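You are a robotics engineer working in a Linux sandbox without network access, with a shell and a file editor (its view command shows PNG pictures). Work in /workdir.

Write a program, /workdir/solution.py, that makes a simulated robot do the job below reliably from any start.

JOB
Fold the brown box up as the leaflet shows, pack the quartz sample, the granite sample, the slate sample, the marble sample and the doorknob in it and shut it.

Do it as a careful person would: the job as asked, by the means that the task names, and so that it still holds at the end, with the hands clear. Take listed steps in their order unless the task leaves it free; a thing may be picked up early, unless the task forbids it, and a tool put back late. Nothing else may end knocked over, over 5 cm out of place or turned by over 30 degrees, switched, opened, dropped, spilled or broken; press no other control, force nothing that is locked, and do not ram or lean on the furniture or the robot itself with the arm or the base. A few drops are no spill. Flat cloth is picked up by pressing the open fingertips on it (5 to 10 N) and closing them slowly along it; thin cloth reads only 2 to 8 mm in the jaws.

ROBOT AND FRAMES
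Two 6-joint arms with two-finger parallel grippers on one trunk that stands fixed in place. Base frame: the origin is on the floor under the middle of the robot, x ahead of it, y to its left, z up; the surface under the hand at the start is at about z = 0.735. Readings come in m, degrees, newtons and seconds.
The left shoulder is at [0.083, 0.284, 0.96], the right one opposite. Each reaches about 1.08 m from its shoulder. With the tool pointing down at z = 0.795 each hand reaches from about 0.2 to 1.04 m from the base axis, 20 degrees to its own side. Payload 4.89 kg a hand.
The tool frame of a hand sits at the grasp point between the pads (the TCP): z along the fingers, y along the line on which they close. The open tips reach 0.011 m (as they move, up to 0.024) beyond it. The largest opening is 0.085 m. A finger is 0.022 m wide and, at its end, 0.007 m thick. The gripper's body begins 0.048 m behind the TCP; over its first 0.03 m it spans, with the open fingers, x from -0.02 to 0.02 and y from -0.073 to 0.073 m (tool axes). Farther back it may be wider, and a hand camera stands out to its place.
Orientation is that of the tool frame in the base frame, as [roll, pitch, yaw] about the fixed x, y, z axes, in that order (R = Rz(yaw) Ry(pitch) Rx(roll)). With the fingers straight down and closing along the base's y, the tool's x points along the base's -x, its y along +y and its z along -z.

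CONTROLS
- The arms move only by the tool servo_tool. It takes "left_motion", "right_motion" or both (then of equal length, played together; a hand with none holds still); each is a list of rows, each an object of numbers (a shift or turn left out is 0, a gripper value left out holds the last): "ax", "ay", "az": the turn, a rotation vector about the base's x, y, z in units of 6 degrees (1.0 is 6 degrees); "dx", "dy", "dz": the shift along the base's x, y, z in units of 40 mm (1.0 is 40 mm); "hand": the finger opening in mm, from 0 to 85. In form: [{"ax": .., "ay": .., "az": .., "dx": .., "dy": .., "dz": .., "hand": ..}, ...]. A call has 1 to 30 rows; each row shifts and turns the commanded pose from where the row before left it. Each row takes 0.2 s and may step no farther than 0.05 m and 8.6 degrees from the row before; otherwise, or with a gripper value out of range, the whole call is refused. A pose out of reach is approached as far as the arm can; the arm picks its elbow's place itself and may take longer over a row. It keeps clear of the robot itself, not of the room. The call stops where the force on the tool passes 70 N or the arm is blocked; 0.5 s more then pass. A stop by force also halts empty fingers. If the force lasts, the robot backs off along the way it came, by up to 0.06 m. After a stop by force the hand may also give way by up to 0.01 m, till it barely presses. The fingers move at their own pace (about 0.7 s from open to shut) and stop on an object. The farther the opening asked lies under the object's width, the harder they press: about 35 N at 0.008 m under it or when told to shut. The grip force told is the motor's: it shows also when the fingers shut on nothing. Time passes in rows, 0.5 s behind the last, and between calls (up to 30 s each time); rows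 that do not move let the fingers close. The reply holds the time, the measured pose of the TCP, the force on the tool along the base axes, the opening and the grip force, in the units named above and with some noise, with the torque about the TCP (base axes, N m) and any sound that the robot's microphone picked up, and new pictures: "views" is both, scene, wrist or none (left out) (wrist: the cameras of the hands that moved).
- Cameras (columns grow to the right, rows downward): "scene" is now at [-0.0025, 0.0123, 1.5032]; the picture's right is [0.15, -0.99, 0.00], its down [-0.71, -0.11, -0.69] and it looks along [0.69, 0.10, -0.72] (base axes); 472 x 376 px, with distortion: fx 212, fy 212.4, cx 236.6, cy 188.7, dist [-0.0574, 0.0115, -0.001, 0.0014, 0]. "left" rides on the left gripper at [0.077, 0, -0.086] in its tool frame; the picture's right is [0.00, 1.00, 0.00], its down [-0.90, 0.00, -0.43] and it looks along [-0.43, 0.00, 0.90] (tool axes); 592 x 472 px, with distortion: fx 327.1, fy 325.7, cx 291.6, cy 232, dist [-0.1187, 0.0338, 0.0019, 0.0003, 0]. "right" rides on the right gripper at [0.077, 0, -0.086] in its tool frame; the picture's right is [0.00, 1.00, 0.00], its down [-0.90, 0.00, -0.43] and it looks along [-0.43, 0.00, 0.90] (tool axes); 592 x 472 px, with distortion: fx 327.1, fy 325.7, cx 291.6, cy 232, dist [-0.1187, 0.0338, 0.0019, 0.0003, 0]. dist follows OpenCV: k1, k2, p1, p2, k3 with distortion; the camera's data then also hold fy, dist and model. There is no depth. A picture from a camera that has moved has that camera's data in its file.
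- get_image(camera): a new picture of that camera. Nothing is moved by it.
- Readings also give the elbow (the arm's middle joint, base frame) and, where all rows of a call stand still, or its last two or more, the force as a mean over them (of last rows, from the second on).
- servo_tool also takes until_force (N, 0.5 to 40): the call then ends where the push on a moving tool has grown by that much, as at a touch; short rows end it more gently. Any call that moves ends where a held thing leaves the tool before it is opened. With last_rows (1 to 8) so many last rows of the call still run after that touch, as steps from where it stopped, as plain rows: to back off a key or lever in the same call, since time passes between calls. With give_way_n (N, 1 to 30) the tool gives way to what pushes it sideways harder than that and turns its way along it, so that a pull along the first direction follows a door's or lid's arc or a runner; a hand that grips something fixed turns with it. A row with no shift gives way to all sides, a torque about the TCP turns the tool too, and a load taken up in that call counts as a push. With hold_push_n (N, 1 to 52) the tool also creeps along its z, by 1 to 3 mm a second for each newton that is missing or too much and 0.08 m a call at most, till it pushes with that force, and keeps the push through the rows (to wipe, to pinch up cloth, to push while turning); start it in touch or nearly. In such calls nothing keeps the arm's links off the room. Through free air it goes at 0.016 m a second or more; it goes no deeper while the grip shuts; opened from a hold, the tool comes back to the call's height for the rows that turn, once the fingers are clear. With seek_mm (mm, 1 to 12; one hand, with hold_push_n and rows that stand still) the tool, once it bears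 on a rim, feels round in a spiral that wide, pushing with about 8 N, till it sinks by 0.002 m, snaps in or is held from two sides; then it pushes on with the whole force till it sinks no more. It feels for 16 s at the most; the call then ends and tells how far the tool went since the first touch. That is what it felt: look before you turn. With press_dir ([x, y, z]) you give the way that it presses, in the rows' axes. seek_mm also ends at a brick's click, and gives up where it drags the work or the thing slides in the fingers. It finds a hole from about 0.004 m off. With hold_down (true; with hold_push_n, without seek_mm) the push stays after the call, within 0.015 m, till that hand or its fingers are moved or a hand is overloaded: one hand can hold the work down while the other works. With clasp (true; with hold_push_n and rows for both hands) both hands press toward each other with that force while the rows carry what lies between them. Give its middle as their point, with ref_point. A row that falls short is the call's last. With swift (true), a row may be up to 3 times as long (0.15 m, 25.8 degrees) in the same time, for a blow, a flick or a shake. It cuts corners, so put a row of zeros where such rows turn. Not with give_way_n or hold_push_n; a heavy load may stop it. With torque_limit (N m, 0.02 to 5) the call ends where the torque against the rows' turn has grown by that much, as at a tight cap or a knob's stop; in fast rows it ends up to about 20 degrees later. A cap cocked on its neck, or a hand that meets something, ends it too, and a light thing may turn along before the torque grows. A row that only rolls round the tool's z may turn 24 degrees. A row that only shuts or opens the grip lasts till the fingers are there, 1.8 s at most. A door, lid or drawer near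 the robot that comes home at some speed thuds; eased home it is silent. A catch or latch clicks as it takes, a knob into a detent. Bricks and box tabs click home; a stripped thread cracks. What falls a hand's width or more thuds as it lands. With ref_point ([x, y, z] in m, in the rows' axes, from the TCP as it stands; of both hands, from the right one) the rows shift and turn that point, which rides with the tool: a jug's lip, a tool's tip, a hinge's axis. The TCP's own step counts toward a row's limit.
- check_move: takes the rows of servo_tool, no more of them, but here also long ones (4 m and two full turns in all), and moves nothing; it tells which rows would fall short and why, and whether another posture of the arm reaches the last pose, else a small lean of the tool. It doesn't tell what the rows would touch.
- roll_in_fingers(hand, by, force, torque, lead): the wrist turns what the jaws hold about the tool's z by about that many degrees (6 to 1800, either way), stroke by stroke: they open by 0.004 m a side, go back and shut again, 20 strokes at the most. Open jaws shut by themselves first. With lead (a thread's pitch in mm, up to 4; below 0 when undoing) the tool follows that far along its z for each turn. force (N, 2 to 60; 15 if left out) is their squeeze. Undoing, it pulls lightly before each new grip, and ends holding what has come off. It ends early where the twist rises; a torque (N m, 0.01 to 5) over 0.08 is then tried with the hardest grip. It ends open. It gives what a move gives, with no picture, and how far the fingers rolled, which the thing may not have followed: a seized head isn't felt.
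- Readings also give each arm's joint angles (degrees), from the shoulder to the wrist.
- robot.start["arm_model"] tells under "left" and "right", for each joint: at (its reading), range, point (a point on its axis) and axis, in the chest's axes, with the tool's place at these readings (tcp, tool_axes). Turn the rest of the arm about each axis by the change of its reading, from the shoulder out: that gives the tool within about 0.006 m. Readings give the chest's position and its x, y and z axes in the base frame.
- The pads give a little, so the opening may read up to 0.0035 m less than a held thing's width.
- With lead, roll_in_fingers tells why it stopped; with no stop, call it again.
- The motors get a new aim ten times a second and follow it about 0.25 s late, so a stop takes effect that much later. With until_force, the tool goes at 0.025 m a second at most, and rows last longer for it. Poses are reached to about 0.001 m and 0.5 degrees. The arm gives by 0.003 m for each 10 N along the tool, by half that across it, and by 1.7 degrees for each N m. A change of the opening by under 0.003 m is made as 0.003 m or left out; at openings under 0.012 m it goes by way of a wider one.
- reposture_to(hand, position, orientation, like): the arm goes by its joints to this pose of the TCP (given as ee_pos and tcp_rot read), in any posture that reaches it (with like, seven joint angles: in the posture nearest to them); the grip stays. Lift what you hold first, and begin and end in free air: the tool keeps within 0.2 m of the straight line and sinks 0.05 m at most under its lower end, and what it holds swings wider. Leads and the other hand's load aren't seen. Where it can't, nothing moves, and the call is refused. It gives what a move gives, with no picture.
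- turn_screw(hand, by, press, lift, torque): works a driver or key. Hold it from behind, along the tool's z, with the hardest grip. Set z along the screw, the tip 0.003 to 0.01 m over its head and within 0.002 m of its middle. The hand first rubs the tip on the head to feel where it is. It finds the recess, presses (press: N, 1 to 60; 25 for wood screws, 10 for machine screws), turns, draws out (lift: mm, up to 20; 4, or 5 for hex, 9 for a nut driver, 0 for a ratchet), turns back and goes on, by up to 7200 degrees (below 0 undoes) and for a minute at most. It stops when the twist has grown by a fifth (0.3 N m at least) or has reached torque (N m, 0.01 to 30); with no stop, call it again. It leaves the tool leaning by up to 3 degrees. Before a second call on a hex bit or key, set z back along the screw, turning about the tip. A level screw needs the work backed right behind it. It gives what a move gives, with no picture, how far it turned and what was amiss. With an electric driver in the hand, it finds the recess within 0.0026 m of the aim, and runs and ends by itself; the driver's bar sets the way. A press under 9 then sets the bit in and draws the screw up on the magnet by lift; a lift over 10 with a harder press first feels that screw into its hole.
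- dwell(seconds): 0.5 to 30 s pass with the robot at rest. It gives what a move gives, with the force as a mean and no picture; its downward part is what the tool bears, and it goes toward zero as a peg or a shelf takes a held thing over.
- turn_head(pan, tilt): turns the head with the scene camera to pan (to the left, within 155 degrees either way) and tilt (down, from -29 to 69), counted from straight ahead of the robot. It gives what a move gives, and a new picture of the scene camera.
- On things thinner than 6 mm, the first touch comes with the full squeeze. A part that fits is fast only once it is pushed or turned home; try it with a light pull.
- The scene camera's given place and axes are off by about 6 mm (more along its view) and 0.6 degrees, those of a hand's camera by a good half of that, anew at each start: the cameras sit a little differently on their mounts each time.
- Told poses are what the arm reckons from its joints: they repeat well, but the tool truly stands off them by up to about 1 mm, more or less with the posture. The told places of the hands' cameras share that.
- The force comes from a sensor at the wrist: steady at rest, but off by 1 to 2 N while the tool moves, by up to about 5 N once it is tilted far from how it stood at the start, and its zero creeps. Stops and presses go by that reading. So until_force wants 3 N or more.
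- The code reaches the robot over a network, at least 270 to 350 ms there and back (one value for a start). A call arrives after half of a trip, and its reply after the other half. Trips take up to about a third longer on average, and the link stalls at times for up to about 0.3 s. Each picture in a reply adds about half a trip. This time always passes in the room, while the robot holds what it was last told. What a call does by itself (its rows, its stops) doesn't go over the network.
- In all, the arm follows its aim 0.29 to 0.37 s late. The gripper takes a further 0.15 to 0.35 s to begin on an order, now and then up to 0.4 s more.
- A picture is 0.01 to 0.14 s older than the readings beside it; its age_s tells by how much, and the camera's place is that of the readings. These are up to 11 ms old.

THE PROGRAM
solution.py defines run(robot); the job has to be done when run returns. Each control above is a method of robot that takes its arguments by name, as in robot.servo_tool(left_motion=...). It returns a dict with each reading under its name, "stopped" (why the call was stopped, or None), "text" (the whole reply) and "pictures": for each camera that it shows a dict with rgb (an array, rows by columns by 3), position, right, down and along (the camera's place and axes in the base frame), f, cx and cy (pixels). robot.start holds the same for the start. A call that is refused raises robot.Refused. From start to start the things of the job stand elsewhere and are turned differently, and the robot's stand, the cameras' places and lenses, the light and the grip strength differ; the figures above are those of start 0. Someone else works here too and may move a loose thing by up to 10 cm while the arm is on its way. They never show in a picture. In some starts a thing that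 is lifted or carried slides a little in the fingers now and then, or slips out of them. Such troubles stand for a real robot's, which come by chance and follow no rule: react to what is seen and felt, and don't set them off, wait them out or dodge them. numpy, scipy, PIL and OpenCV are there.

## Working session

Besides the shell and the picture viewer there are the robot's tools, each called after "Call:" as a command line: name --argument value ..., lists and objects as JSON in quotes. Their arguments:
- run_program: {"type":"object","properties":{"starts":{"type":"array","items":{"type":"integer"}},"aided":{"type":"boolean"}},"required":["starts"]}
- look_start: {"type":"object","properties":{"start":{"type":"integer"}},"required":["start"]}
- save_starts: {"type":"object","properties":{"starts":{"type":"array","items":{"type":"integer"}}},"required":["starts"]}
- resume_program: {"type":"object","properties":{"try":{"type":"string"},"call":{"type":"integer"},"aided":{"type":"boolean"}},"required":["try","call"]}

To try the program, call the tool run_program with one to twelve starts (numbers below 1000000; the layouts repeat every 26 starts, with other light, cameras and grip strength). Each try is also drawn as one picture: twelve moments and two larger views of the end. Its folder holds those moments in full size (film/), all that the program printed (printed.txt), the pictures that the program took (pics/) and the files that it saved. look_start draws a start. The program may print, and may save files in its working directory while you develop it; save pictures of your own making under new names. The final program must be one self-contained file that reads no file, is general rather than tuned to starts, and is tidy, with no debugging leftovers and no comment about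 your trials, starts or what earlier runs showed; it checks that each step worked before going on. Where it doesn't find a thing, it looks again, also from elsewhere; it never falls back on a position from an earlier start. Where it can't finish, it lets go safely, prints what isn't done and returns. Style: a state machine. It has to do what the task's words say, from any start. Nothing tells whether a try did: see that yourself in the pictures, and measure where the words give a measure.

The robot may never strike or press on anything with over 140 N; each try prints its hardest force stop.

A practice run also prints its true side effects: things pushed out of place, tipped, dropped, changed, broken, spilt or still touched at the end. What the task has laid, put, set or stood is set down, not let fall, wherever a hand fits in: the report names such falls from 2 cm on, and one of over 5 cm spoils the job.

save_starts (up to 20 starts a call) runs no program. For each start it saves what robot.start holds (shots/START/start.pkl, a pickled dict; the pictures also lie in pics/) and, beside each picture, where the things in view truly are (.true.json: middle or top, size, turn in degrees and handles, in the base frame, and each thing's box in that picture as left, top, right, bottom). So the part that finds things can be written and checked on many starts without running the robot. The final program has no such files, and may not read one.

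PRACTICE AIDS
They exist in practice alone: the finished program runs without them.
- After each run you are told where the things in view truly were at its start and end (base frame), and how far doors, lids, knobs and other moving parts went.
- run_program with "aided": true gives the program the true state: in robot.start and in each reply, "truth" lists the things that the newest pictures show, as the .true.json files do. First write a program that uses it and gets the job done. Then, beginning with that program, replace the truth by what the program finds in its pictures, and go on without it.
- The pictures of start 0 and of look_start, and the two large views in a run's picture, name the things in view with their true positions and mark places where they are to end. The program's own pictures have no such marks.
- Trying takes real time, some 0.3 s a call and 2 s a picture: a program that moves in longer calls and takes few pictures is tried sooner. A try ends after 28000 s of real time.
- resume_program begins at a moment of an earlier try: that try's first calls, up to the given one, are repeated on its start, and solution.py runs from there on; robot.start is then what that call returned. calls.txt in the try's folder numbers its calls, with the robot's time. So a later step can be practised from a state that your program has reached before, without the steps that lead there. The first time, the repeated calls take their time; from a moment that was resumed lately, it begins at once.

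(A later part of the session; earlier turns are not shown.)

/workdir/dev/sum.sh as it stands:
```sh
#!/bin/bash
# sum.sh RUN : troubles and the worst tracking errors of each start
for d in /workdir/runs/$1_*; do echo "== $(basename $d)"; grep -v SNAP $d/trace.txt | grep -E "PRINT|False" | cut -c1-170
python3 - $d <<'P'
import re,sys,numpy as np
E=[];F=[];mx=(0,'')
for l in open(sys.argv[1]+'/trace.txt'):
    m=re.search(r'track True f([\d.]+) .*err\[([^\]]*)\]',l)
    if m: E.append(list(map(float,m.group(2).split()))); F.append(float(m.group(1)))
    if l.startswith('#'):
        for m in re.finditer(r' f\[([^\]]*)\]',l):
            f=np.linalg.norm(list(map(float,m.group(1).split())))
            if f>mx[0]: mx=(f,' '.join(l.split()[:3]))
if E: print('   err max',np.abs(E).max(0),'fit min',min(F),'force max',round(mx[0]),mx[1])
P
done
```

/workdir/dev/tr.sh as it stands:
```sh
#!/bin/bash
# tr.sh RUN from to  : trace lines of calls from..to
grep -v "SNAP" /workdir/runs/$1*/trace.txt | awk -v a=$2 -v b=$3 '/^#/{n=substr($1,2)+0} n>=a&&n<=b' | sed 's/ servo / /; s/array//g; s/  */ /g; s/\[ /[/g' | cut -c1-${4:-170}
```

Call:
run_program --starts '[0,1,2,4,7,8]' --aided true

```text
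start 0: the program did not end by itself; ended at 497 s after 189 calls; force stops 0; side effects: none; picture: runs/040_start0/film.png
truly, at the start (base frame, m): brown box middle [0.674, 0.248, 0.736], turned -3.0 degrees; quartz sample middle [0.67, -0.091, 0.753], turned -90.0 degrees; brown box inside top [0.674, 0.25, 0.738], turned -3.0 degrees; granite sample middle [0.67, -0.023, 0.753], turned -90.0 degrees; slate sample middle [0.756, -0.091, 0.753], turned -90.0 degrees; marble sample middle [0.756, -0.023, 0.753], turned -90.0 degrees; doorknob middle [0.832, -0.057, 0.754], turned -90.0 degrees; brown box back wall middle [0.68, 0.354, 0.736], turned to -0.0 degrees (shut 90.0, open 0.0); brown box left back ear middle [0.58, 0.359, 0.736], turned to 0.0 degrees (shut 90.0, open 0.0); brown box lid middle [0.687, 0.454, 0.736], turned to 0.0 degrees (shut 90.0, open 0.0); brown box left lid wing middle [0.596, 0.463, 0.736], turned to 0.0 degrees (shut 90.0, open 0.0); brown box right back ear middle [0.781, 0.347, 0.736], turned to 0.0 degrees (shut 90.0, open 0.0); brown box right lid wing middle [0.777, 0.452, 0.736], turned to 0.0 degrees (shut 90.0, open 0.0); brown box left side middle [0.574, 0.254, 0.736], turned to -0.0 degrees (shut 90.0, open 0.0); brown box lid flap middle [0.692, 0.55, 0.736], turned to 0.0 degrees (shut 90.0, open 0.0); blue swatch board middle [0.75, -0.057, 0.739], turned -90.0 degrees
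truly, at the end (base frame, m): brown box middle [0.6, 0.13, 0.736], turned 0.0 degrees; quartz sample middle [0.566, 0.093, 0.748], turned -91.0 degrees; brown box inside top [0.6, 0.132, 0.738], turned 0.0 degrees; granite sample middle [0.67, -0.023, 0.753], turned -90.0 degrees; slate sample middle [0.756, -0.091, 0.753], turned -90.0 degrees; marble sample middle [0.756, -0.023, 0.753], turned -90.0 degrees; doorknob middle [0.832, -0.057, 0.754], turned -90.0 degrees; brown box lid flap middle [0.601, 0.393, 0.844], turned to 63.9 degrees (shut 90.0, open 0.0); brown box wall top middle [0.6, 0.052, 0.785], turned to 84.0 degrees (shut 90.0, open 0.0); brown box inner wall middle [0.6, 0.056, 0.762], turned to 95.1 degrees (shut 90.0, open 0.0); brown box front wall middle [0.6, 0.049, 0.761], turned to 89.4 degrees (shut 90.0, open 0.0); brown box right side middle [0.677, 0.13, 0.761], turned to 89.9 degrees (shut 90.0, open 0.0); brown box left front ear middle [0.552, 0.052, 0.761], turned to 89.6 degrees (shut 90.0, open 0.0); brown box left side middle [0.523, 0.131, 0.761], turned to 88.9 degrees (shut 90.0, open 0.0); brown box lid middle [0.601, 0.324, 0.792], turned to -1.0 degrees (shut 90.0, open 0.0); brown box right back ear middle [0.65, 0.208, 0.761], turned to 91.1 degrees (shut 90.0, open 0.0)
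truly, parts that move: brown box back wall turns from 90 (shut) to 0 (open) degrees: -0 at the start, -0.1 to 88.8 on the way, 26.8 at the end; brown box left back ear turns from 90 (shut) to 0 (open) degrees: 0 at the start, -53.6 to 172 on the way, 92 at the end; brown box lid turns from 90 (shut) to 0 (open) degrees: 0 at the start, -1 to 0.1 on the way, -1 at the end; brown box left lid wing turns from 90 (shut) to 0 (open) degrees: 0 at the start, 0 to 172 on the way, 99.2 at the end; brown box right back ear turns from 90 (shut) to 0 (open) degrees: 0 at the start, -57.7 to 172 on the way, 91.1 at the end; brown box right lid wing turns from 90 (shut) to 0 (open) degrees: 0 at the start, 0 to 172 on the way, 98 at the end; brown box left side turns from 90 (shut) to 0 (open) degrees: -0 at the start, -0 to 153.2 on the way, 88.9 at the end; brown box lid flap turns from 90 (shut) to 0 (open) degrees: 0 at the start, 0 to 122.2 on the way, 63.9 at the end

start 1: the program did not end by itself; ended at 626 s after 249 calls; force stops 0; side effects: none; picture: runs/040_start1/film.png
truly, at the start (base frame, m): brown box middle [0.756, 0.144, 0.736], turned 7.0 degrees; quartz sample middle [0.716, -0.202, 0.753], turned -91.0 degrees; brown box inside top [0.756, 0.146, 0.738], turned 7.0 degrees; granite sample middle [0.716, -0.134, 0.753], turned -91.0 degrees; slate sample middle [0.802, -0.203, 0.753], turned -91.0 degrees; marble sample middle [0.802, -0.135, 0.753], turned -91.0 degrees; doorknob middle [0.878, -0.17, 0.754], turned -91.0 degrees; brown box left back ear middle [0.644, 0.237, 0.736], turned to 0.0 degrees (shut 90.0, open 0.0); brown box left side middle [0.656, 0.132, 0.736], turned to -0.0 degrees (shut 90.0, open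 0.0); brown box left lid wing middle [0.641, 0.341, 0.736], turned to 0.0 degrees (shut 90.0, open 0.0); blue swatch board middle [0.796, -0.169, 0.739], turned -91.0 degrees; brown box back wall middle [0.743, 0.249, 0.736], turned to -0.0 degrees (shut 90.0, open 0.0); brown box left front ear middle [0.669, 0.026, 0.736], turned to -0.0 degrees (shut 90.0, open 0.0); brown box lid middle [0.731, 0.349, 0.736], turned to 0.0 degrees (shut 90.0, open 0.0); brown box front wall middle [0.769, 0.039, 0.736], turned to -0.0 degrees (shut 90.0, open 0.0); brown box lid flap middle [0.72, 0.444, 0.736], turned to 0.0 degrees (shut 90.0, open 0.0)
truly, at the end (base frame, m): brown box middle [0.648, 0.019, 0.736], turned -1.0 degrees; quartz sample middle [0.614, -0.02, 0.748], turned -91.0 degrees; brown box inside top [0.648, 0.02, 0.738], turned -1.0 degrees; granite sample middle [0.68, -0.019, 0.748], turned -92.0 degrees; slate sample middle [0.614, 0.033, 0.748], turned -91.0 degrees; marble sample middle [0.802, -0.135, 0.753], turned -91.0 degrees; doorknob middle [0.878, -0.17, 0.754], turned -91.0 degrees; brown box lid flap middle [0.651, 0.281, 0.845], turned to 62.9 degrees (shut 90.0, open 0.0); blue swatch board middle [0.796, -0.169, 0.739], turned -91.0 degrees; brown box right front ear middle [0.695, -0.06, 0.761], turned to 89.6 degrees (shut 90.0, open 0.0); brown box wall top middle [0.647, -0.06, 0.785], turned to 79.3 degrees (shut 90.0, open 0.0); brown box front wall middle [0.647, -0.063, 0.761], turned to 89.5 degrees (shut 90.0, open 0.0); brown box inner wall middle [0.647, -0.056, 0.762], turned to 99.7 degrees (shut 90.0, open 0.0); brown box right side middle [0.725, 0.018, 0.761], turned to 88.8 degrees (shut 90.0, open 0.0); brown box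 lid middle [0.65, 0.212, 0.792], turned to -0.9 degrees (shut 90.0, open 0.0); brown box right lid wing middle [0.72, 0.206, 0.81], turned to 98.6 degrees (shut 90.0, open 0.0)
truly, parts that move: brown box left back ear turns from 90 (shut) to 0 (open) degrees: 0 at the start, -57.1 to 172 on the way, 91.7 at the end; brown box left side turns from 90 (shut) to 0 (open) degrees: -0 at the start, -0 to 154.2 on the way, 88.7 at the end; brown box left lid wing turns from 90 (shut) to 0 (open) degrees: 0 at the start, 0 to 172 on the way, 99.2 at the end; brown box back wall turns from 90 (shut) to 0 (open) degrees: -0 at the start, -0.1 to 88.9 on the way, 26.9 at the end; brown box left front ear turns from 90 (shut) to 0 (open) degrees: -0 at the start, -57.1 to 153.5 on the way, 89.6 at the end; brown box lid turns from 90 (shut) to 0 (open) degrees: 0 at the start, -0.9 to 0.1 on the way, -0.9 at the end; brown box front wall turns from 90 (shut) to 0 (open) degrees: -0 at the start, -0 to 91.3 on the way, 89.5 at the end; brown box lid flap turns from 90 (shut) to 0 (open) degrees: 0 at the start, 0 to 120.4 on the way, 62.9 at the end

start 2: the program did not end by itself; ended at 91 s after 33 calls; force stops 0; side effects: sample box is still touched; picture: runs/040_start2/film.png
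truly, at the start (base frame, m): brown box middle [0.729, 0.227, 0.736], turned 24.0 degrees; quartz sample middle [0.72, -0.091, 0.753], turned -90.0 degrees; brown box inside top [0.728, 0.228, 0.738], turned 24.0 degrees; granite sample middle [0.72, -0.023, 0.753], turned -90.0 degrees; slate sample middle [0.806, -0.091, 0.753], turned -90.0 degrees; marble sample middle [0.806, -0.023, 0.753], turned -90.0 degrees; doorknob middle [0.882, -0.057, 0.754], turned -90.0 degrees; brown box left back ear middle [0.594, 0.282, 0.736], turned to 0.0 degrees (shut 90.0, open 0.0); brown box back wall middle [0.686, 0.324, 0.736], turned to -0.0 degrees (shut 90.0, open 0.0); brown box left lid wing middle [0.561, 0.381, 0.736], turned to 0.0 degrees (shut 90.0, open 0.0); blue swatch board middle [0.8, -0.057, 0.739], turned -90.0 degrees; brown box lid middle [0.645, 0.415, 0.736], turned to -0.0 degrees (shut 90.0, open 0.0); brown box left side middle [0.637, 0.186, 0.736], turned to 0.0 degrees (shut 90.0, open 0.0); brown box right back ear middle [0.778, 0.364, 0.736], turned to 0.0 degrees (shut 90.0, open 0.0); brown box right lid wing middle [0.726, 0.455, 0.736], turned to 0.0 degrees (shut 90.0, open 0.0); brown box lid flap middle [0.606, 0.503, 0.736], turned to 0.0 degrees (shut 90.0, open 0.0)
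truly, at the end (base frame, m): brown box middle [0.65, 0.225, 0.736], turned 2.0 degrees; brown box inside top [0.65, 0.227, 0.738], turned 2.0 degrees; slate sample middle [0.806, -0.091, 0.753], turned -90.0 degrees; brown box right side middle [0.751, 0.229, 0.737], turned to 0.0 degrees (shut 90.0, open 0.0); brown box front wall middle [0.655, 0.12, 0.736], turned to 0.0 degrees (shut 90.0, open 0.0); brown box right back ear middle [0.747, 0.334, 0.737], turned to 0.0 degrees (shut 90.0, open 0.0); brown box wall top middle [0.656, 0.092, 0.737], turned to 0.1 degrees (shut 90.0, open 0.0); brown box left side middle [0.55, 0.221, 0.737], turned to 0.0 degrees (shut 90.0, open 0.0); brown box left front ear middle [0.554, 0.114, 0.737], turned to 0.0 degrees (shut 90.0, open 0.0); brown box inner wall middle [0.657, 0.065, 0.737], turned to -0.0 degrees (shut 90.0, open 0.0); brown box right front ear middle [0.755, 0.122, 0.737], turned to 0.0 degrees (shut 90.0, open 0.0); brown box back wall middle [0.646, 0.331, 0.736], turned to 0.0 degrees (shut 90.0, open 0.0); brown box left back ear middle [0.546, 0.326, 0.737], turned to 0.0 degrees (shut 90.0, open 0.0); brown box right lid wing middle [0.733, 0.438, 0.737], turned to 0.1 degrees (shut 90.0, open 0.0); brown box lid middle [0.642, 0.431, 0.737], turned to -0.0 degrees (shut 90.0, open 0.0); brown box left lid wing middle [0.552, 0.431, 0.736], turned to 0.0 degrees (shut 90.0, open 0.0)
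truly, parts that move: brown box left back ear turns from 90 (shut) to 0 (open) degrees: 0 at the start, 0 to 0 on the way, 0 at the end; brown box back wall turns from 90 (shut) to 0 (open) degrees: -0 at the start, -0 to -0 on the way, 0 at the end; brown box left lid wing turns from 90 (shut) to 0 (open) degrees: 0 at the start, 0 to 0 on the way, 0 at the end; brown box lid turns from 90 (shut) to 0 (open) degrees: -0 at the start, -0 to -0 on the way, -0 at the end; brown box left side turns from 90 (shut) to 0 (open) degrees: 0 at the start, 0 to 0 on the way, 0 at the end; brown box right back ear turns from 90 (shut) to 0 (open) degrees: 0 at the start, 0 to 0 on the way, 0 at the end; brown box right lid wing turns from 90 (shut) to 0 (open) degrees: 0 at the start, 0 to 0.1 on the way, 0.1 at the end; brown box lid flap turns from 90 (shut) to 0 (open) degrees: 0 at the start, 0 to 0 on the way, 0 at the end

start 4: the program ran to its end; ended at 749 s after 281 calls; force stops 0; side effects: none; picture: runs/040_start4/film.png
truly, at the start (base frame, m): brown box middle [0.68, 0.141, 0.736], turned -2.0 degrees; quartz sample middle [0.654, -0.195, 0.753], turned -88.0 degrees; brown box inside top [0.68, 0.143, 0.738], turned -2.0 degrees; granite sample middle [0.651, -0.127, 0.753], turned -88.0 degrees; slate sample middle [0.74, -0.192, 0.753], turned -88.0 degrees; marble sample middle [0.737, -0.124, 0.753], turned -88.0 degrees; doorknob middle [0.814, -0.155, 0.754], turned -88.0 degrees; brown box left side middle [0.579, 0.146, 0.736], turned to -0.0 degrees (shut 90.0, open 0.0); brown box left front ear middle [0.575, 0.038, 0.736], turned to -0.0 degrees (shut 90.0, open 0.0); brown box left back ear middle [0.584, 0.251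, 0.736], turned to 0.0 degrees (shut 90.0, open 0.0); blue swatch board middle [0.733, -0.158, 0.739], turned -88.0 degrees; brown box front wall middle [0.675, 0.036, 0.736], turned to -0.0 degrees (shut 90.0, open 0.0); brown box wall top middle [0.674, 0.008, 0.736], turned to -0.0 degrees (shut 90.0, open 0.0); brown box back wall middle [0.684, 0.247, 0.736], turned to -0.0 degrees (shut 90.0, open 0.0); brown box inner wall middle [0.673, -0.019, 0.736], turned to 0.0 degrees (shut 90.0, open 0.0); brown box left lid wing middle [0.598, 0.354, 0.736], turned to 0.0 degrees (shut 90.0, open 0.0)
truly, at the end (base frame, m): brown box middle [0.642, 0.032, 0.736], turned -1.0 degrees; slate sample middle [0.609, 0.049, 0.748], turned -92.0 degrees; marble sample middle [0.676, 0.046, 0.748], turned -92.0 degrees; doorknob middle [0.642, 0.09, 0.749], turned 2.0 degrees; brown box lid middle [0.642, 0.039, 0.788], turned to 90.4 degrees (shut 90.0, open 0.0); brown box wall top middle [0.64, -0.047, 0.785], turned to 78.4 degrees (shut 90.0, open 0.0); brown box lid flap middle [0.64, -0.038, 0.771], turned to 88.8 degrees (shut 90.0, open 0.0); brown box right lid wing middle [0.712, 0.034, 0.769], turned to 96.4 degrees (shut 90.0, open 0.0); brown box inner wall middle [0.64, -0.043, 0.762], turned to 100.5 degrees (shut 90.0, open 0.0); brown box front wall middle [0.64, -0.05, 0.761], turned to 89.5 degrees (shut 90.0, open 0.0); brown box right front ear middle [0.688, -0.048, 0.761], turned to 89.6 degrees (shut 90.0, open 0.0); brown box right side middle [0.719, 0.03, 0.761], turned to 89.2 degrees (shut 90.0, open 0.0); brown box left lid wing middle [0.573, 0.037, 0.77], turned to 98.5 degrees (shut 90.0, open 0.0); brown box left front ear middle [0.593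, -0.045, 0.761], turned to 89.6 degrees (shut 90.0, open 0.0); brown box left side middle [0.565, 0.034, 0.761], turned to 89.3 degrees (shut 90.0, open 0.0); brown box right back ear middle [0.694, 0.109, 0.761], turned to 89.4 degrees (shut 90.0, open 0.0)
truly, parts that move: brown box left side turns from 90 (shut) to 0 (open) degrees: -0 at the start, -0 to 150.8 on the way, 89.3 at the end; brown box left front ear turns from 90 (shut) to 0 (open) degrees: -0 at the start, -45.1 to 153 on the way, 89.6 at the end; brown box left back ear turns from 90 (shut) to 0 (open) degrees: 0 at the start, -45 to 172 on the way, 89.4 at the end; brown box front wall turns from 90 (shut) to 0 (open) degrees: -0 at the start, -0 to 91.4 on the way, 89.5 at the end; brown box wall top turns from 90 (shut) to 0 (open) degrees: -0 at the start, -0 to 80.4 on the way, 78.4 at the end; brown box back wall turns from 90 (shut) to 0 (open) degrees: -0 at the start, -0 to 90.4 on the way, 90.3 at the end; brown box inner wall turns from 90 (shut) to 0 (open) degrees: 0 at the start, 0 to 120.6 on the way, 100.5 at the end; brown box left lid wing turns from 90 (shut) to 0 (open) degrees: 0 at the start, 0 to 172 on the way, 98.5 at the end
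The box is folded, packed and shut.
END t748 n281 fs=89 ffe=90 nw=98 fw=96 fl=89 F=90 T=78 I=100 lid=90 {}

start 7: the program ran to its end; ended at 932 s after 372 calls; force stops 0; side effects: none; picture: runs/040_start7/film.png
truly, at the start (base frame, m): brown box middle [0.711, 0.074, 0.736], turned 6.0 degrees; quartz sample middle [0.72, -0.241, 0.753], turned -90.0 degrees; brown box inside top [0.711, 0.076, 0.738], turned 6.0 degrees; granite sample middle [0.72, -0.173, 0.753], turned -90.0 degrees; slate sample middle [0.806, -0.241, 0.753], turned -90.0 degrees; marble sample middle [0.806, -0.173, 0.753], turned -90.0 degrees; doorknob middle [0.882, -0.207, 0.754], turned -90.0 degrees; brown box left side middle [0.611, 0.062, 0.736], turned to -0.0 degrees (shut 90.0, open 0.0); brown box left back ear middle [0.599, 0.167, 0.736], turned to 0.0 degrees (shut 90.0, open 0.0); brown box back wall middle [0.699, 0.179, 0.736], turned to -0.0 degrees (shut 90.0, open 0.0); brown box left front ear middle [0.623, -0.044, 0.736], turned to -0.0 degrees (shut 90.0, open 0.0); brown box left lid wing middle [0.597, 0.272, 0.736], turned to 0.0 degrees (shut 90.0, open 0.0); brown box front wall middle [0.723, -0.031, 0.736], turned to -0.0 degrees (shut 90.0, open 0.0); brown box lid middle [0.688, 0.279, 0.736], turned to 0.0 degrees (shut 90.0, open 0.0); brown box wall top middle [0.726, -0.058, 0.736], turned to -0.0 degrees (shut 90.0, open 0.0); brown box inner wall middle [0.729, -0.085, 0.736], turned to 0.0 degrees (shut 90.0, open 0.0)
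truly, at the end (base frame, m): brown box middle [0.651, -0.104, 0.736], turned -2.0 degrees; quartz sample middle [0.616, -0.137, 0.748], turned -94.0 degrees; brown box inside top [0.651, -0.102, 0.738], turned -2.0 degrees; granite sample middle [0.681, -0.141, 0.748], turned -93.0 degrees; slate sample middle [0.619, -0.083, 0.748], turned -93.0 degrees; marble sample middle [0.685, -0.087, 0.748], turned -93.0 degrees; doorknob middle [0.654, -0.047, 0.749], turned -2.0 degrees; brown box lid flap middle [0.653, -0.039, 0.93], turned to 63.9 degrees (shut 90.0, open 0.0); brown box lid middle [0.654, -0.007, 0.849], turned to 49.3 degrees (shut 90.0, open 0.0); brown box right lid wing middle [0.724, -0.028, 0.849], turned to 95.2 degrees (shut 90.0, open 0.0); brown box left lid wing middle [0.584, -0.022, 0.849], turned to 98.3 degrees (shut 90.0, open 0.0); brown box right back ear middle [0.703, -0.029, 0.761], turned to 92.3 degrees (shut 90.0, open 0.0); brown box wall top middle [0.648, -0.183, 0.785], turned to 83.4 degrees (shut 90.0, open 0.0); brown box right side middle [0.727, -0.107, 0.761], turned to 89.7 degrees (shut 90.0, open 0.0); brown box left back ear middle [0.604, -0.025, 0.76], turned to 92.1 degrees (shut 90.0, open 0.0); brown box back wall middle [0.654, -0.007, 0.755], turned to 51.2 degrees (shut 90.0, open 0.0)
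truly, parts that move: brown box left side turns from 90 (shut) to 0 (open) degrees: -0 at the start, -0 to 152 on the way, 90.4 at the end; brown box left back ear turns from 90 (shut) to 0 (open) degrees: 0 at the start, -49.7 to 172 on the way, 92.1 at the end; brown box back wall turns from 90 (shut) to 0 (open) degrees: -0 at the start, -0 to 90.5 on the way, 51.2 at the end; brown box left front ear turns from 90 (shut) to 0 (open) degrees: -0 at the start, -49.7 to 150.5 on the way, 89.6 at the end; brown box left lid wing turns from 90 (shut) to 0 (open) degrees: 0 at the start, 0 to 172 on the way, 98.3 at the end; brown box front wall turns from 90 (shut) to 0 (open) degrees: -0 at the start, -0 to 90.8 on the way, 89.4 at the end; brown box lid turns from 90 (shut) to 0 (open) degrees: 0 at the start, -0.9 to 85.8 on the way, 49.3 at the end; brown box wall top turns from 90 (shut) to 0 (open) degrees: -0 at the start, -0 to 98.4 on the way, 83.4 at the end
Could not shut_lid: it does not come right.
Not done: shut_lid; slide_back.
END t932 n372 fs=90 nbe=92 fbe=92 nw=98 fw=95 fl=64 T=83 B=51 lid=49 {'raise_front': 2, 'shut_lid': 6}

start 8: the program did not end by itself; ended at 72 s after 31 calls; force stops 0; side effects: sample box is still touched; picture: runs/040_start8/film.png
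truly, at the start (base frame, m): brown box middle [0.785, 0.161, 0.736], turned -3.0 degrees; quartz sample middle [0.72, -0.141, 0.753], turned -90.0 degrees; brown box inside top [0.785, 0.162, 0.738], turned -3.0 degrees; granite sample middle [0.72, -0.073, 0.753], turned -90.0 degrees; slate sample middle [0.806, -0.141, 0.753], turned -90.0 degrees; marble sample middle [0.806, -0.073, 0.753], turned -90.0 degrees; doorknob middle [0.882, -0.107, 0.754], turned -90.0 degrees; brown box left side middle [0.684, 0.165, 0.736], turned to -0.0 degrees (shut 90.0, open 0.0); brown box left back ear middle [0.689, 0.27, 0.736], turned to 0.0 degrees (shut 90.0, open 0.0); brown box left front ear middle [0.68, 0.058, 0.736], turned to -0.0 degrees (shut 90.0, open 0.0); blue swatch board middle [0.8, -0.107, 0.739], turned -90.0 degrees; brown box back wall middle [0.79, 0.266, 0.736], turned to -0.0 degrees (shut 90.0, open 0.0); brown box left lid wing middle [0.704, 0.374, 0.736], turned to 0.0 degrees (shut 90.0, open 0.0); brown box front wall middle [0.78, 0.055, 0.736], turned to -0.0 degrees (shut 90.0, open 0.0); brown box inner wall middle [0.778, 0.001, 0.736], turned to 0.0 degrees (shut 90.0, open 0.0); brown box wall top middle [0.779, 0.028, 0.736], turned to -0.0 degrees (shut 90.0, open 0.0)
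truly, at the end (base frame, m): brown box middle [0.651, 0.172, 0.736], turned -2.0 degrees; brown box inside top [0.651, 0.174, 0.738], turned -2.0 degrees; slate sample middle [0.806, -0.141, 0.753], turned -90.0 degrees; brown box right side middle [0.751, 0.17, 0.737], turned to 0.0 degrees (shut 90.0, open 0.0); brown box front wall middle [0.648, 0.067, 0.736], turned to 0.0 degrees (shut 90.0, open 0.0); brown box right back ear middle [0.754, 0.275, 0.737], turned to 0.0 degrees (shut 90.0, open 0.0); brown box wall top middle [0.647, 0.039, 0.737], turned to 0.1 degrees (shut 90.0, open 0.0); brown box left side middle [0.55, 0.175, 0.737], turned to 0.0 degrees (shut 90.0, open 0.0); brown box left front ear middle [0.547, 0.068, 0.737], turned to 0.0 degrees (shut 90.0, open 0.0); brown box inner wall middle [0.646, 0.012, 0.737], turned to -0.0 degrees (shut 90.0, open 0.0); brown box right front ear middle [0.748, 0.062, 0.737], turned to 0.0 degrees (shut 90.0, open 0.0); brown box back wall middle [0.654, 0.278, 0.736], turned to 0.0 degrees (shut 90.0, open 0.0); brown box left back ear middle [0.554, 0.281, 0.737], turned to 0.0 degrees (shut 90.0, open 0.0); brown box right lid wing middle [0.747, 0.379, 0.737], turned to 0.0 degrees (shut 90.0, open 0.0); brown box lid middle [0.657, 0.379, 0.737], turned to -0.0 degrees (shut 90.0, open 0.0); brown box left lid wing middle [0.567, 0.384, 0.737], turned to 0.1 degrees (shut 90.0, open 0.0)
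truly, parts that move: brown box left side turns from 90 (shut) to 0 (open) degrees: -0 at the start, -0 to -0 on the way, 0 at the end; brown box left back ear turns from 90 (shut) to 0 (open) degrees: 0 at the start, 0 to 0 on the way, 0 at the end; brown box left front ear turns from 90 (shut) to 0 (open) degrees: -0 at the start, -0 to -0 on the way, 0 at the end; brown box back wall turns from 90 (shut) to 0 (open) degrees: -0 at the start, -0 to -0 on the way, 0 at the end; brown box left lid wing turns from 90 (shut) to 0 (open) degrees: 0 at the start, 0 to 0.1 on the way, 0.1 at the end; brown box front wall turns from 90 (shut) to 0 (open) degrees: -0 at the start, -0 to -0 on the way, 0 at the end; brown box inner wall turns from 90 (shut) to 0 (open) degrees: 0 at the start, 0 to 0 on the way, -0 at the end; brown box wall top turns from 90 (shut) to 0 (open) degrees: -0 at the start, -0 to 0.1 on the way, 0.1 at the end
```

```bash
cd /workdir; dev/sum.sh 040
```

```text
== 040_start0
   err max [2.  1.7 0.8] fit min 0.24 force max 37 #106 t297 fold_back_ears
== 040_start1
   err max [1.2 1.8 0.3] fit min 0.25 force max 37 #97 t265 raise_front
== 040_start2
== 040_start4
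PRINT The box is folded, packed and shut.
PRINT END t748 n281 fs=89 ffe=90 nw=98 fw=96 fl=89 F=90 T=78 I=100 lid=90 {}
   err max [3.  2.6 0.9] fit min 0.19 force max 38 #110 t304 fold_back_ears
== 040_start7
PRINT Could not shut_lid: it does not come right.
PRINT Not done: shut_lid; slide_back.
PRINT END t932 n372 fs=90 nbe=92 fbe=92 nw=98 fw=95 fl=64 T=83 B=51 lid=49 {'raise_front': 2, 'shut_lid': 6}
   err max [ 3.4 56.8  0.9] fit min 0.17 force max 38 #91 t226 raise_front
== 040_start8
   EYES find_edge False 605.3064549315862 cpu 0.0
```

```bash
cd /workdir; free -m; cat /sys/fs/cgroup/memory.max /sys/fs/cgroup/memory.peak /sys/fs/cgroup/memory.events 2>/dev/null; df -h /workdir /tmp | cat; for s in 0 1 2 8; do echo "== $s"; ls -la runs/040_start$s | cut -c24-; cat runs/040_start$s/printed.txt | tail -5; tail -2 runs/040_start$s/calls.txt; grep -v SNAP runs/040_start$s/trace.txt | tail -3 | cut -c1-200; done
```

```text
               total        used        free      shared  buff/cache   available
Mem:            3984         296        3737          13         148        3687
Swap:              0           0           0
Filesystem      Size  Used Avail Use% Mounted on
/dev/vda        252G  2.5G   79G   4% /
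/dev/vda        252G  2.5G   79G   4% /
== 0

nt     4096 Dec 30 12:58 .
nt     4096 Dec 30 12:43 ..
nt     4153 Jan  1  1970 calls.txt
nt     4096 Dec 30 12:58 film
nt  1491981 Jan  1  1970 film.png
nt 12964104 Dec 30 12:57 log.pkl
nt     4096 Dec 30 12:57 pics
nt        0 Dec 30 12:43 printed.txt
nt    89424 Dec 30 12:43 solution.py
nt    69588 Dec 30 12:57 trace.txt
188 496.1 s servo_tool
189 496.4 s get_image
#188 t496 pack servo R[ 15.3 -30.  185.1] f[ 0.7 -0.6 -0.5] w0.0 | ns=89 fs=90 nfe=90 ffe=90 fl=64 F=89 T=84 I=95 b[ 0.2 -1. ] 0.8
#189 picture x1 right | ns=89 fs=90 nfe=90 ffe=90 fl=64 F=89 T=84 I=95
   EYES track True f0.27 [600.  129.6  -0.9] err[-0.4 -0.8 -0.6] B 26/? cpu 0.6
== 1

nt     4096 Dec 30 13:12 .
nt     4096 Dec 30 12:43 ..
nt     5525 Jan  1  1970 calls.txt
nt     4096 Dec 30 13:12 film
nt  1405514 Jan  1  1970 film.png
nt 17663209 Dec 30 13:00 log.pkl
nt     4096 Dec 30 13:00 pics
nt        0 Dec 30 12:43 printed.txt
nt    89424 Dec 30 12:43 solution.py
nt    85751 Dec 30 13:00 trace.txt
248 625.1 s servo_tool
249 625.4 s get_image
   EYES contents [-33.6 -39.5] -0 f0.41; [-33.9  14.2] -1 f0.32; [ 32.5 -37.4] -1 f0.31; cpu 0.8
#248 t625 pack servo R[ 138.6 -152.8  117.5] f[0.5 0.8 0.3] w54.4 | fs=89 ffe=90 fw=99 fl=63 F=90 T=79 I=100 b[-0.4  0.3] -0.0
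#249 picture x1 right | fs=89 ffe=90 fw=99 fl=63 F=90 T=79 I=100
== 2

nt    4096 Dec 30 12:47 .
nt    4096 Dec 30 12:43 ..
nt     672 Jan  1  1970 calls.txt
nt    4096 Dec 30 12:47 film
nt 1405208 Jan  1  1970 film.png
nt 7170148 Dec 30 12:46 log.pkl
nt    4096 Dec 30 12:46 pics
nt       0 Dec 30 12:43 printed.txt
nt   89424 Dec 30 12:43 solution.py
nt   13497 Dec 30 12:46 trace.txt
32 88.1 s servo_tool
33 90.5 s servo_tool
#31 t84 fold_far_side servo R[-18.4 -30.5   4.9] f[-9.4 -3.5 34.8] w0.0 |  b[ 1.  -1.2] -0.0
#32 t88 fold_far_side servo L[111.7  30.4   8.1] f[0.4 0.8 1.2] w40.1 |  b[ 1.2 -1.2] 0.1
#33 t90 fold_far_side servo L[110.9  29.8   2.7] f[0. 1. 3.] w40.1 |  b[ 1.2 -1.2] 0.1
== 8

nt    4096 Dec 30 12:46 .
nt    4096 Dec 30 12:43 ..
nt     624 Jan  1  1970 calls.txt
nt    4096 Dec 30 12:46 film
nt 1405233 Jan  1  1970 film.png
nt 6150550 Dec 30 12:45 log.pkl
nt    4096 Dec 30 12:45 pics
nt       0 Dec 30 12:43 printed.txt
nt   89424 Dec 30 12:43 solution.py
nt   10718 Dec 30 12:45 trace.txt
30 69.9 s servo_tool
31 71.9 s servo_tool
#28 t63 fold_far_side servo R[-17.4 -30.    8.3] f[-0.1  0.2 -0.6] w0.0 |  b[-0.6 -0.5] 0.7
#29 t66 fold_far_side servo R[-17.4 -30.    6. ] f[-8.3 -3.1 34.7] w0.0 |  b[-0.4 -0.5] 0.7
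#30 t70 fold_far_side servo L[112.   30.3   8. ] f[ 0.3 -0.2  1. ] w40.0 |  b[-0.4 -0.5] 0.7
```

```bash
cd /workdir; grep "==" runs/040_start7/trace.txt | cut -c1-26 | tail -12 | tr '\n' ' '; echo; grep -v SNAP runs/040_start7/trace.txt | grep -E "EYES track" | cut -c1-150 | tail -20
```

```text
== pack n=196 SNAP {'state == pack n=215 SNAP {'state == pack n=234 SNAP {'state == pack n=248 SNAP {'state == pack n=262 SNAP {'state == pack n=276 SNAP {'state == swing_lid n=280 SNAP {' == shut_lid n=289 SNAP {'s == shut_lid n=305 SNAP {'s == shut_lid n=322 SNAP {'s == shut_lid n=338 SNAP {'s == shut_lid n=354 SNAP {'s 
   EYES track True f0.23 [649.8 -18.4  -0.3] err[ 1.   0.4 -0.3] nbe -25/? fbe -38/-35 cpu 1.1
   EYES track True f0.24 [651.  -17.9  -0.5] err[ 1.2  0.7 -0.3] nbe 94/92 fbe -38/? cpu 1.2
   EYES track True f0.25 [651.6 -17.6  -0.7] err[ 0.9  0.7 -0.3] nbe 93/92 fbe 95/92 cpu 1.1
   EYES track True f0.17 [650.8 -17.6  -0.9] err[-0.3  0.7 -0.3] B 33/? cpu 0.5
   EYES track True f0.34 [649.4 -16.3  -1.2] err[-1.7  1.5 -0.6]  cpu 0.1
   EYES track True f0.31 [652.2 -16.4  -0.8] err[ 0.6  1.3 -0.4] nw 99/99 cpu 0.2
   EYES track True f0.30 [652.6 -16.3  -0.8] err[ 1.1  1.5 -0.3] fw 97/95 cpu 0.3
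   EYES track True f0.24 [653.1 -13.   -0.8] err[ 1.8  4.6 -0.1] fl 70/64 cpu 0.3
   EYES track True f0.29 [652.7 -18.5  -1.1] err[ 1.5 -0.4 -0.3] B 26/? cpu 0.6
   EYES track True f0.28 [652.8 -18.5  -1.2] err[ 1.5 -0.4 -0.4] B 26/? cpu 0.6
   EYES track True f0.29 [652.8 -18.6  -1.2] err[ 1.4 -0.5 -0.6] B 26/? cpu 0.6
   EYES track True f0.29 [652.7 -18.6  -1.2] err[ 1.2 -0.5 -0.6] B 26/? cpu 0.6
   EYES track True f0.30 [652.8 -18.6  -1.2] err[ 1.3 -0.5 -0.6] B 26/? cpu 0.5
   EYES track True f0.30 [653.1 -18.6  -1.2] err[ 1.6 -0.5 -0.6] B 26/? cpu 0.7
   EYES track True f0.29 [653.7 -18.4  -1.3] err[ 2.4 -0.  -0.9] B 50/50 lid 37/38 cpu 1.5
   EYES track True f0.21 [653.3 -18.   -1. ] err[ 1.7 -0.4 -0.6] lid 44/49 cpu 2.6
   EYES track True f0.25 [653.9 -17.8  -1.1] err[ 1.6 -0.1 -0.2] lid 48/49 cpu 2.5
   EYES track True f0.23 [654.4 -29.4  -1.7] err[ 2.5 49.8 -0.3] lid 23/50 cpu 2.5
   EYES track True f0.21 [654.1 -39.   -2.1] err[ 3.4 56.8 -0.5] lid 66/49 cpu 2.4
   EYES track True f0.23 [654.1 -48.9  -2.6] err[ 3.3 55.3 -0.4] lid 66/49 cpu 2.3
```

```bash
cd /workdir; dev/tr.sh 040_start7 280 340 210 | sed 's/n[fb]e=[-0-9]* //g; s/f[fb]e=[-0-9]* //g; s/[nf]s=[0-9]* //g'; echo; grep "==" runs/040_start4/trace.txt | cut -c1-26 | tail -3 | tr '\n' ' '
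```

```text
#280 picture x3 right | fl=64 F=89 T=83 I=96
 EYES track True f0.30 [653.1 -18.6 -1.2] err[1.6 -0.5 -0.6] B 26/? cpu 0.7
 EYES contents [-33.5 -37.7] -2 f0.42; [33.3 14.4] -1 f0.38; [-32. 16.5] -0 f0.37; [1.6 54.3] -8 f0.35; [32.5 -39.5] -1 f0.32; cpu 1.0
#281 t641 swing_lid R[15.3 -169.9 199.3] f[0.1 0.7 -0.9] w0.0 | nw=99 fw=95 fl=64 F=89 T=83 I=96 b[-2.1 0.3] 1.2
#282 t645 swing_lid L[0.9 304.3 13.9] f[-2. 1.2 0.3] w0.0 | nw=99 fw=95 fl=64 F=89 T=83 I=96 B=27 b[-1.8 0.2] 0.9
#283 t652 swing_lid L[0.7 -41.4 126. ] f[-1.9 1.7 1.9] w0.0 | nw=99 fw=95 fl=64 F=89 T=83 I=96 lid=59 b[-2.1 0.3] 1.2
#284 t659 swing_lid L[1.2 -49.6 109.2] f[-0.4 1.5 1.4] w0.0 | nw=99 fw=95 fl=64 F=89 T=83 I=96 lid=67 b[-2.1 0.3] 1.2
#285 t693 swing_lid L[1.4 142.6 111. ] f[-1.8 0.4 0.8] w70.8 | nw=99 fw=95 fl=64 B=50 lid=38 b[-1.7 0.1] 0.8
#286 t706 swing_lid R[15.3 -170. 199.5] f[-0.8 0.9 -1.3] w0.0 | nw=99 fw=95 fl=64 B=50 lid=38 b[-1.7 0.1] 0.8
#289 picture x3 right | nw=99 fw=95 fl=64 B=50 lid=38
 EYES track True f0.29 [653.7 -18.4 -1.3] err[2.4 -0. -0.9] B 50/50 lid 37/38 cpu 1.5
#290 t744 shut_lid L[1.3 142.4 111.2] f[-1.6 0.6 0.7] w70.8 R[0.1 -156.4 117.2] f[-0.1 0.4 0.1] w0.0 | nw=99 fw=95 fl=64 F=89 T=83 B=50 lid=38 b[-2.4 0. ] 0.9
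#291 t749 shut_lid L[1. 58.5 51.3] f[-1. 0.9 1.8] w71.2 R[-0.1 -117.2 78. ] f[-0.3 0.1 -0.6] w0.0 | fw=95 fl=64 F=89 T=83 I=96 B=89 lid=66 b[-2.4 0. ] 0.9
#292 t753 shut_lid R[0.6 -69. 60.5] f[-1.6 -5.4 1. ] w0.0 | fl=106 F=89 T=83 I=96 B=84 lid=71 b[-1.7 0.4] 0.6
#293 t755 shut_lid L[1.5 57.9 51.6] f[-3.2 3.8 11.2] w74.4 R[0.9 -70.5 56.7] f[-0.8 -8.1 -0.7] w0.0 | fl=104 F=89 T=83 I=96 B=85 lid=72 b[-1.7 0.7] 0.6
#294 t757 shut_lid L[1.5 56.5 45.8] f[-1.9 3.4 7.2] w72.5 R[0.4 -74. 54.5] f[-0.6 -2. -1.9] w0.0 | fl=108 F=89 T=83 I=96 B=89 lid=77 b[-1.7 0.7] 0.6
#295 t761 shut_lid R[0.3 -117.6 98.1] f[-0.5 0.6 -0.6] w0.0 | nw=99 fw=95 fl=64 T=83 B=87 lid=82 b[-1.8 0.8] 0.7
#296 t763 shut_lid L[1.5 53.2 39.5] f[-2.7 3.1 8.1] w72.0 | nw=99 fw=95 fl=38 T=83 B=90 lid=86 b[-1.8 0.8] 0.7
#297 t766 shut_lid L[1. 86.7 108.4] f[-0.5 0.5 -0.1] w70.1 | nw=99 fw=95 fl=50 F=89 T=83 I=96 B=66 lid=58 b[-1.7 0.7] 0.6
#298 t767 shut_lid R[0.3 -55.4 61.7] f[-0.4 0.3 -0.3] w0.0 | nw=99 fw=95 F=89 T=83 I=96 B=66 lid=58 b[-1.7 0.7] 0.6
#299 t770 shut_lid R[0.2 -55.4 50.5] f[-0.4 0.4 -0.3] w0.0 | nw=99 fw=95 F=89 T=83 I=96 B=66 lid=58 b[-1.7 0.7] 0.6
#300 t772 shut_lid R[0.6 -55.4 100.2] f[-0.5 0.4 -1.2] w0.0 | nw=99 fw=95 fl=50 F=89 T=83 I=96 B=66 lid=58 b[-1.7 0.7] 0.6
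#301 t774 shut_lid L[1.2 261.7 170.9] f[-0.5 -0.2 -0.1] w70.1 | fw=95 fl=50 F=89 T=83 I=96 b[-2.1 0.8] 0.9
#302 t776 shut_lid R[15. -30.7 185.3] f[-0.6 0.4 -0.7] w0.0 | nw=99 fw=95 fl=50 F=89 T=83 I=96 lid=49 b[-2. 0.8] 0.9
#305 picture x3 right | nw=99 fw=95 fl=50 F=89 T=83 I=96 lid=49
 EYES track True f0.21 [653.3 -18. -1. ] err[1.7 -0.4 -0.6] lid 44/49 cpu 2.6
#306 t782 shut_lid L[1.5 143.2 110.9] f[-2.2 0.8 0. ] w70.1 R[0.3 -157.3 118.6] f[-0.8 0.7 -0.2] w0.0 | nw=99 fw=95 fl=50 F=89 T=83 B=51 lid=49 b[-1.3 0.3] 0.3
#307 t787 shut_lid L[1.5 59.3 50.4] f[-0.6 1.7 1.2] w70.3 R[-0.2 -118.3 78. ] f[-0.2 0.2 -0.2] w0.0 | fw=95 fl=50 F=89 T=83 I=96 B=85 lid=72 b[-1.3 -0. ] 0.3
#308 t791 shut_lid R[0.1 -69.8 60.6] f[-1.7 -4.8 0.4] w0.0 | fl=105 F=89 T=83 I=96 B=84 lid=70 b[-1.3 0.3] 0.3
#309 t793 shut_lid L[1.8 58.5 46.9] f[-1.5 3.9 4.3] w71.6 R[0.8 -69.7 56.3] f[0.4 -2.1 -1.1] w0.0 | fl=110 F=89 T=83 I=96 B=86 lid=76 b[-1.3 0.3] 0.3
#310 t795 shut_lid L[2. 56.7 45.4] f[-1.7 3. 4.5] w72.0 R[0.3 -74.8 55.1] f[-0.5 -1.6 -1.7] w0.0 | fl=103 F=89 T=83 I=96 B=86 lid=80 b[-1.3 0.3] 0.3
#311 t799 shut_lid R[0.6 -118.3 98.3] f[-0.2 0.8 -0.8] w0.0 | nw=99 fw=95 fl=89 T=83 B=86 lid=79 b[-1.2 0.1] 0.3
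#312 t802 shut_lid L[2.5 54.9 49.5] f[-6.7 4.5 24.3] w76.8g | nw=99 fw=95 fl=94 T=83 B=90 lid=74 b[-1.2 0.1] 0.3
#313 t804 shut_lid L[1.8 87.4 108. ] f[-0.4 0.6 0.2] w70.8 | nw=99 fw=95 fl=64 F=89 T=83 I=96 B=66 lid=58 b[-1.3 0.3] 0.3
#314 t806 shut_lid R[0.5 -56.1 62.3] f[-0.6 0.1 -0.3] w0.0 | nw=99 fw=95 F=89 T=83 I=96 B=66 lid=58 b[-1.3 0.3] 0.3
#315 t808 shut_lid R[0.3 -56.3 50.7] f[-0.7 0.4 0.2] w0.0 | nw=99 fw=95 F=89 T=83 I=96 B=66 lid=58 b[-1.3 0.3] 0.3
#316 t810 shut_lid R[0.4 -56.4 100.5] f[-0.1 0.5 -0.7] w0.0 | nw=99 fw=95 fl=64 F=89 T=83 I=96 B=65 lid=59 b[-1.3 0.3] 0.3
#317 t812 shut_lid L[1.8 262.7 170.3] f[-0.6 -0. 0.6] w70.8 | fw=95 fl=64 F=89 T=83 I=96 b[-1.1 0.1] 0.2
#318 t814 shut_lid R[14.9 -31.9 185.7] f[-0.6 0.4 -0.4] w0.0 | nw=99 fw=95 fl=64 F=89 T=83 I=96 lid=49 b[-1.1 0.2] 0.1
#322 picture x4 right | nw=99 fw=95 fl=64 F=89 T=83 I=96 lid=49
 EYES track True f0.25 [653.9 -17.8 -1.1] err[1.6 -0.1 -0.2] lid 48/49 cpu 2.5
#323 t822 shut_lid L[1.3 144.8 110.1] f[-2.2 0.7 0.1] w70.8 R[0.7 -156.2 117.5] f[-0. 1. -0.2] w0.0 | nw=99 fw=95 fl=64 F=89 T=83 B=51 lid=49 b[-1.9 0.1] 0.4
#324 t826 shut_lid L[2.6 61.5 55.4] f[-0.6 4.5 9. ] w73.2 R[-0.4 -116.4 77.2] f[-0.5 0.4 -0.2] w0.0 | F=89 T=83 I=96 B=66 lid=60 b[-1.7 -44.9] -0.6
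#325 t830 shut_lid R[0.7 -67.3 59.2] f[-0.4 -1.9 0.4] w0.0 | F=89 T=83 I=96 B=52 lid=66 b[-1.7 -44.9] -0.6
#326 t832 shut_lid L[1.8 60.2 47.6] f[-0.2 3.1 4.1] w76.4 R[0.4 -67.4 55.2] f[-0.1 -0.7 1.2] w0.0 | F=89 T=83 I=96 B=52 lid=67 b[-1.7 -44.9] -0.6
#327 t834 shut_lid L[2.4 59.5 47.7] f[-0.3 7.1 8.1] w76.8 R[0.3 -73.4 54.6] f[-0.5 -1.4 -0.2] w0.0 | F=89 T=83 I=96 B=54 lid=66 b[-1.7 -45.9] -0.6
#328 t837 shut_lid R[-0.1 -117. 97.1] f[-0.6 0.7 -0.3] w0.0 | fw=95 fl=64 F=89 T=83 I=96 B=57 lid=65 b[-1.7 -46.2] -0.6
#329 t839 shut_lid L[2.6 55.7 39.2] f[-0.6 3.8 6.1] w75.1 | fl=64 F=89 T=83 I=96 B=59 lid=64 b[-0.7 -61.6] -0.3
#330 t843 shut_lid L[2.1 88.7 107.4] f[-1.1 0.3 0.3] w70.3 | nw=99 fw=95 F=89 T=83 I=96 B=52 lid=50 b[-0.7 -61.6] -0.3
#331 t844 shut_lid R[0.5 -55. 61. ] f[-0.2 0.3 -0.2] w0.0 | nw=99 fw=95 F=89 T=83 I=96 lid=50 b[-1. -61.3] -0.3
#332 t846 shut_lid R[0.1 -55.7 49.1] f[-0.2 0.8 0. ] w0.0 | F=89 T=83 I=96 lid=50 b[-1. -61.3] -0.3
#333 t848 shut_lid R[0.2 -55.4 99.2] f[-0.2 0.4 -1. ] w0.0 | nw=99 fw=95 fl=64 T=83 I=96 B=52 lid=50 b[-1. -61.4] -0.4
#334 t850 shut_lid L[1.3 263.7 169.9] f[-0.9 -0.6 0.1] w70.3 | nw=99 fw=95 fl=64 F=89 T=83 I=96 lid=50 b[-1. -61.3] -0.3
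#335 t852 shut_lid R[14.6 -29.7 184.3] f[-0.4 0.4 -0.2] w0.0 | nw=99 fw=95 fl=64 T=83 B=52 lid=50 b[-0.9 -61.4] -0.3
#338 picture x3 right | nw=99 fw=95 fl=64 T=83 B=52 lid=50
 EYES track True f0.23 [654.4 -29.4 -1.7] err[2.5 49.8 -0.3] lid 23/50 cpu 2.5
#339 t859 shut_lid L[2.2 145.3 110. ] f[-1.5 1. 0.9] w70.3 R[0.1 -157.1 117.7] f[0.1 0.7 -0.4] w0.0 | nw=99 fw=95 F=89 T=83 I=96 B=52 lid=50 b[-0.8 -50. ] 0.3
#340 t863 shut_lid L[2.5 61.5 51.6] f[-1.3 2.5 4.3] w71.6 R[0.7 -117.1 77.5] f[0.2 0. -0.3] w0.0 | F=89 T=83 I=96 B=64 lid=61 b[-0.8 -50. ] 0.3

== swing_lid n=252 SNAP {' == shut_lid n=260 SNAP {'s == slide_back n=276 SNAP { 
```

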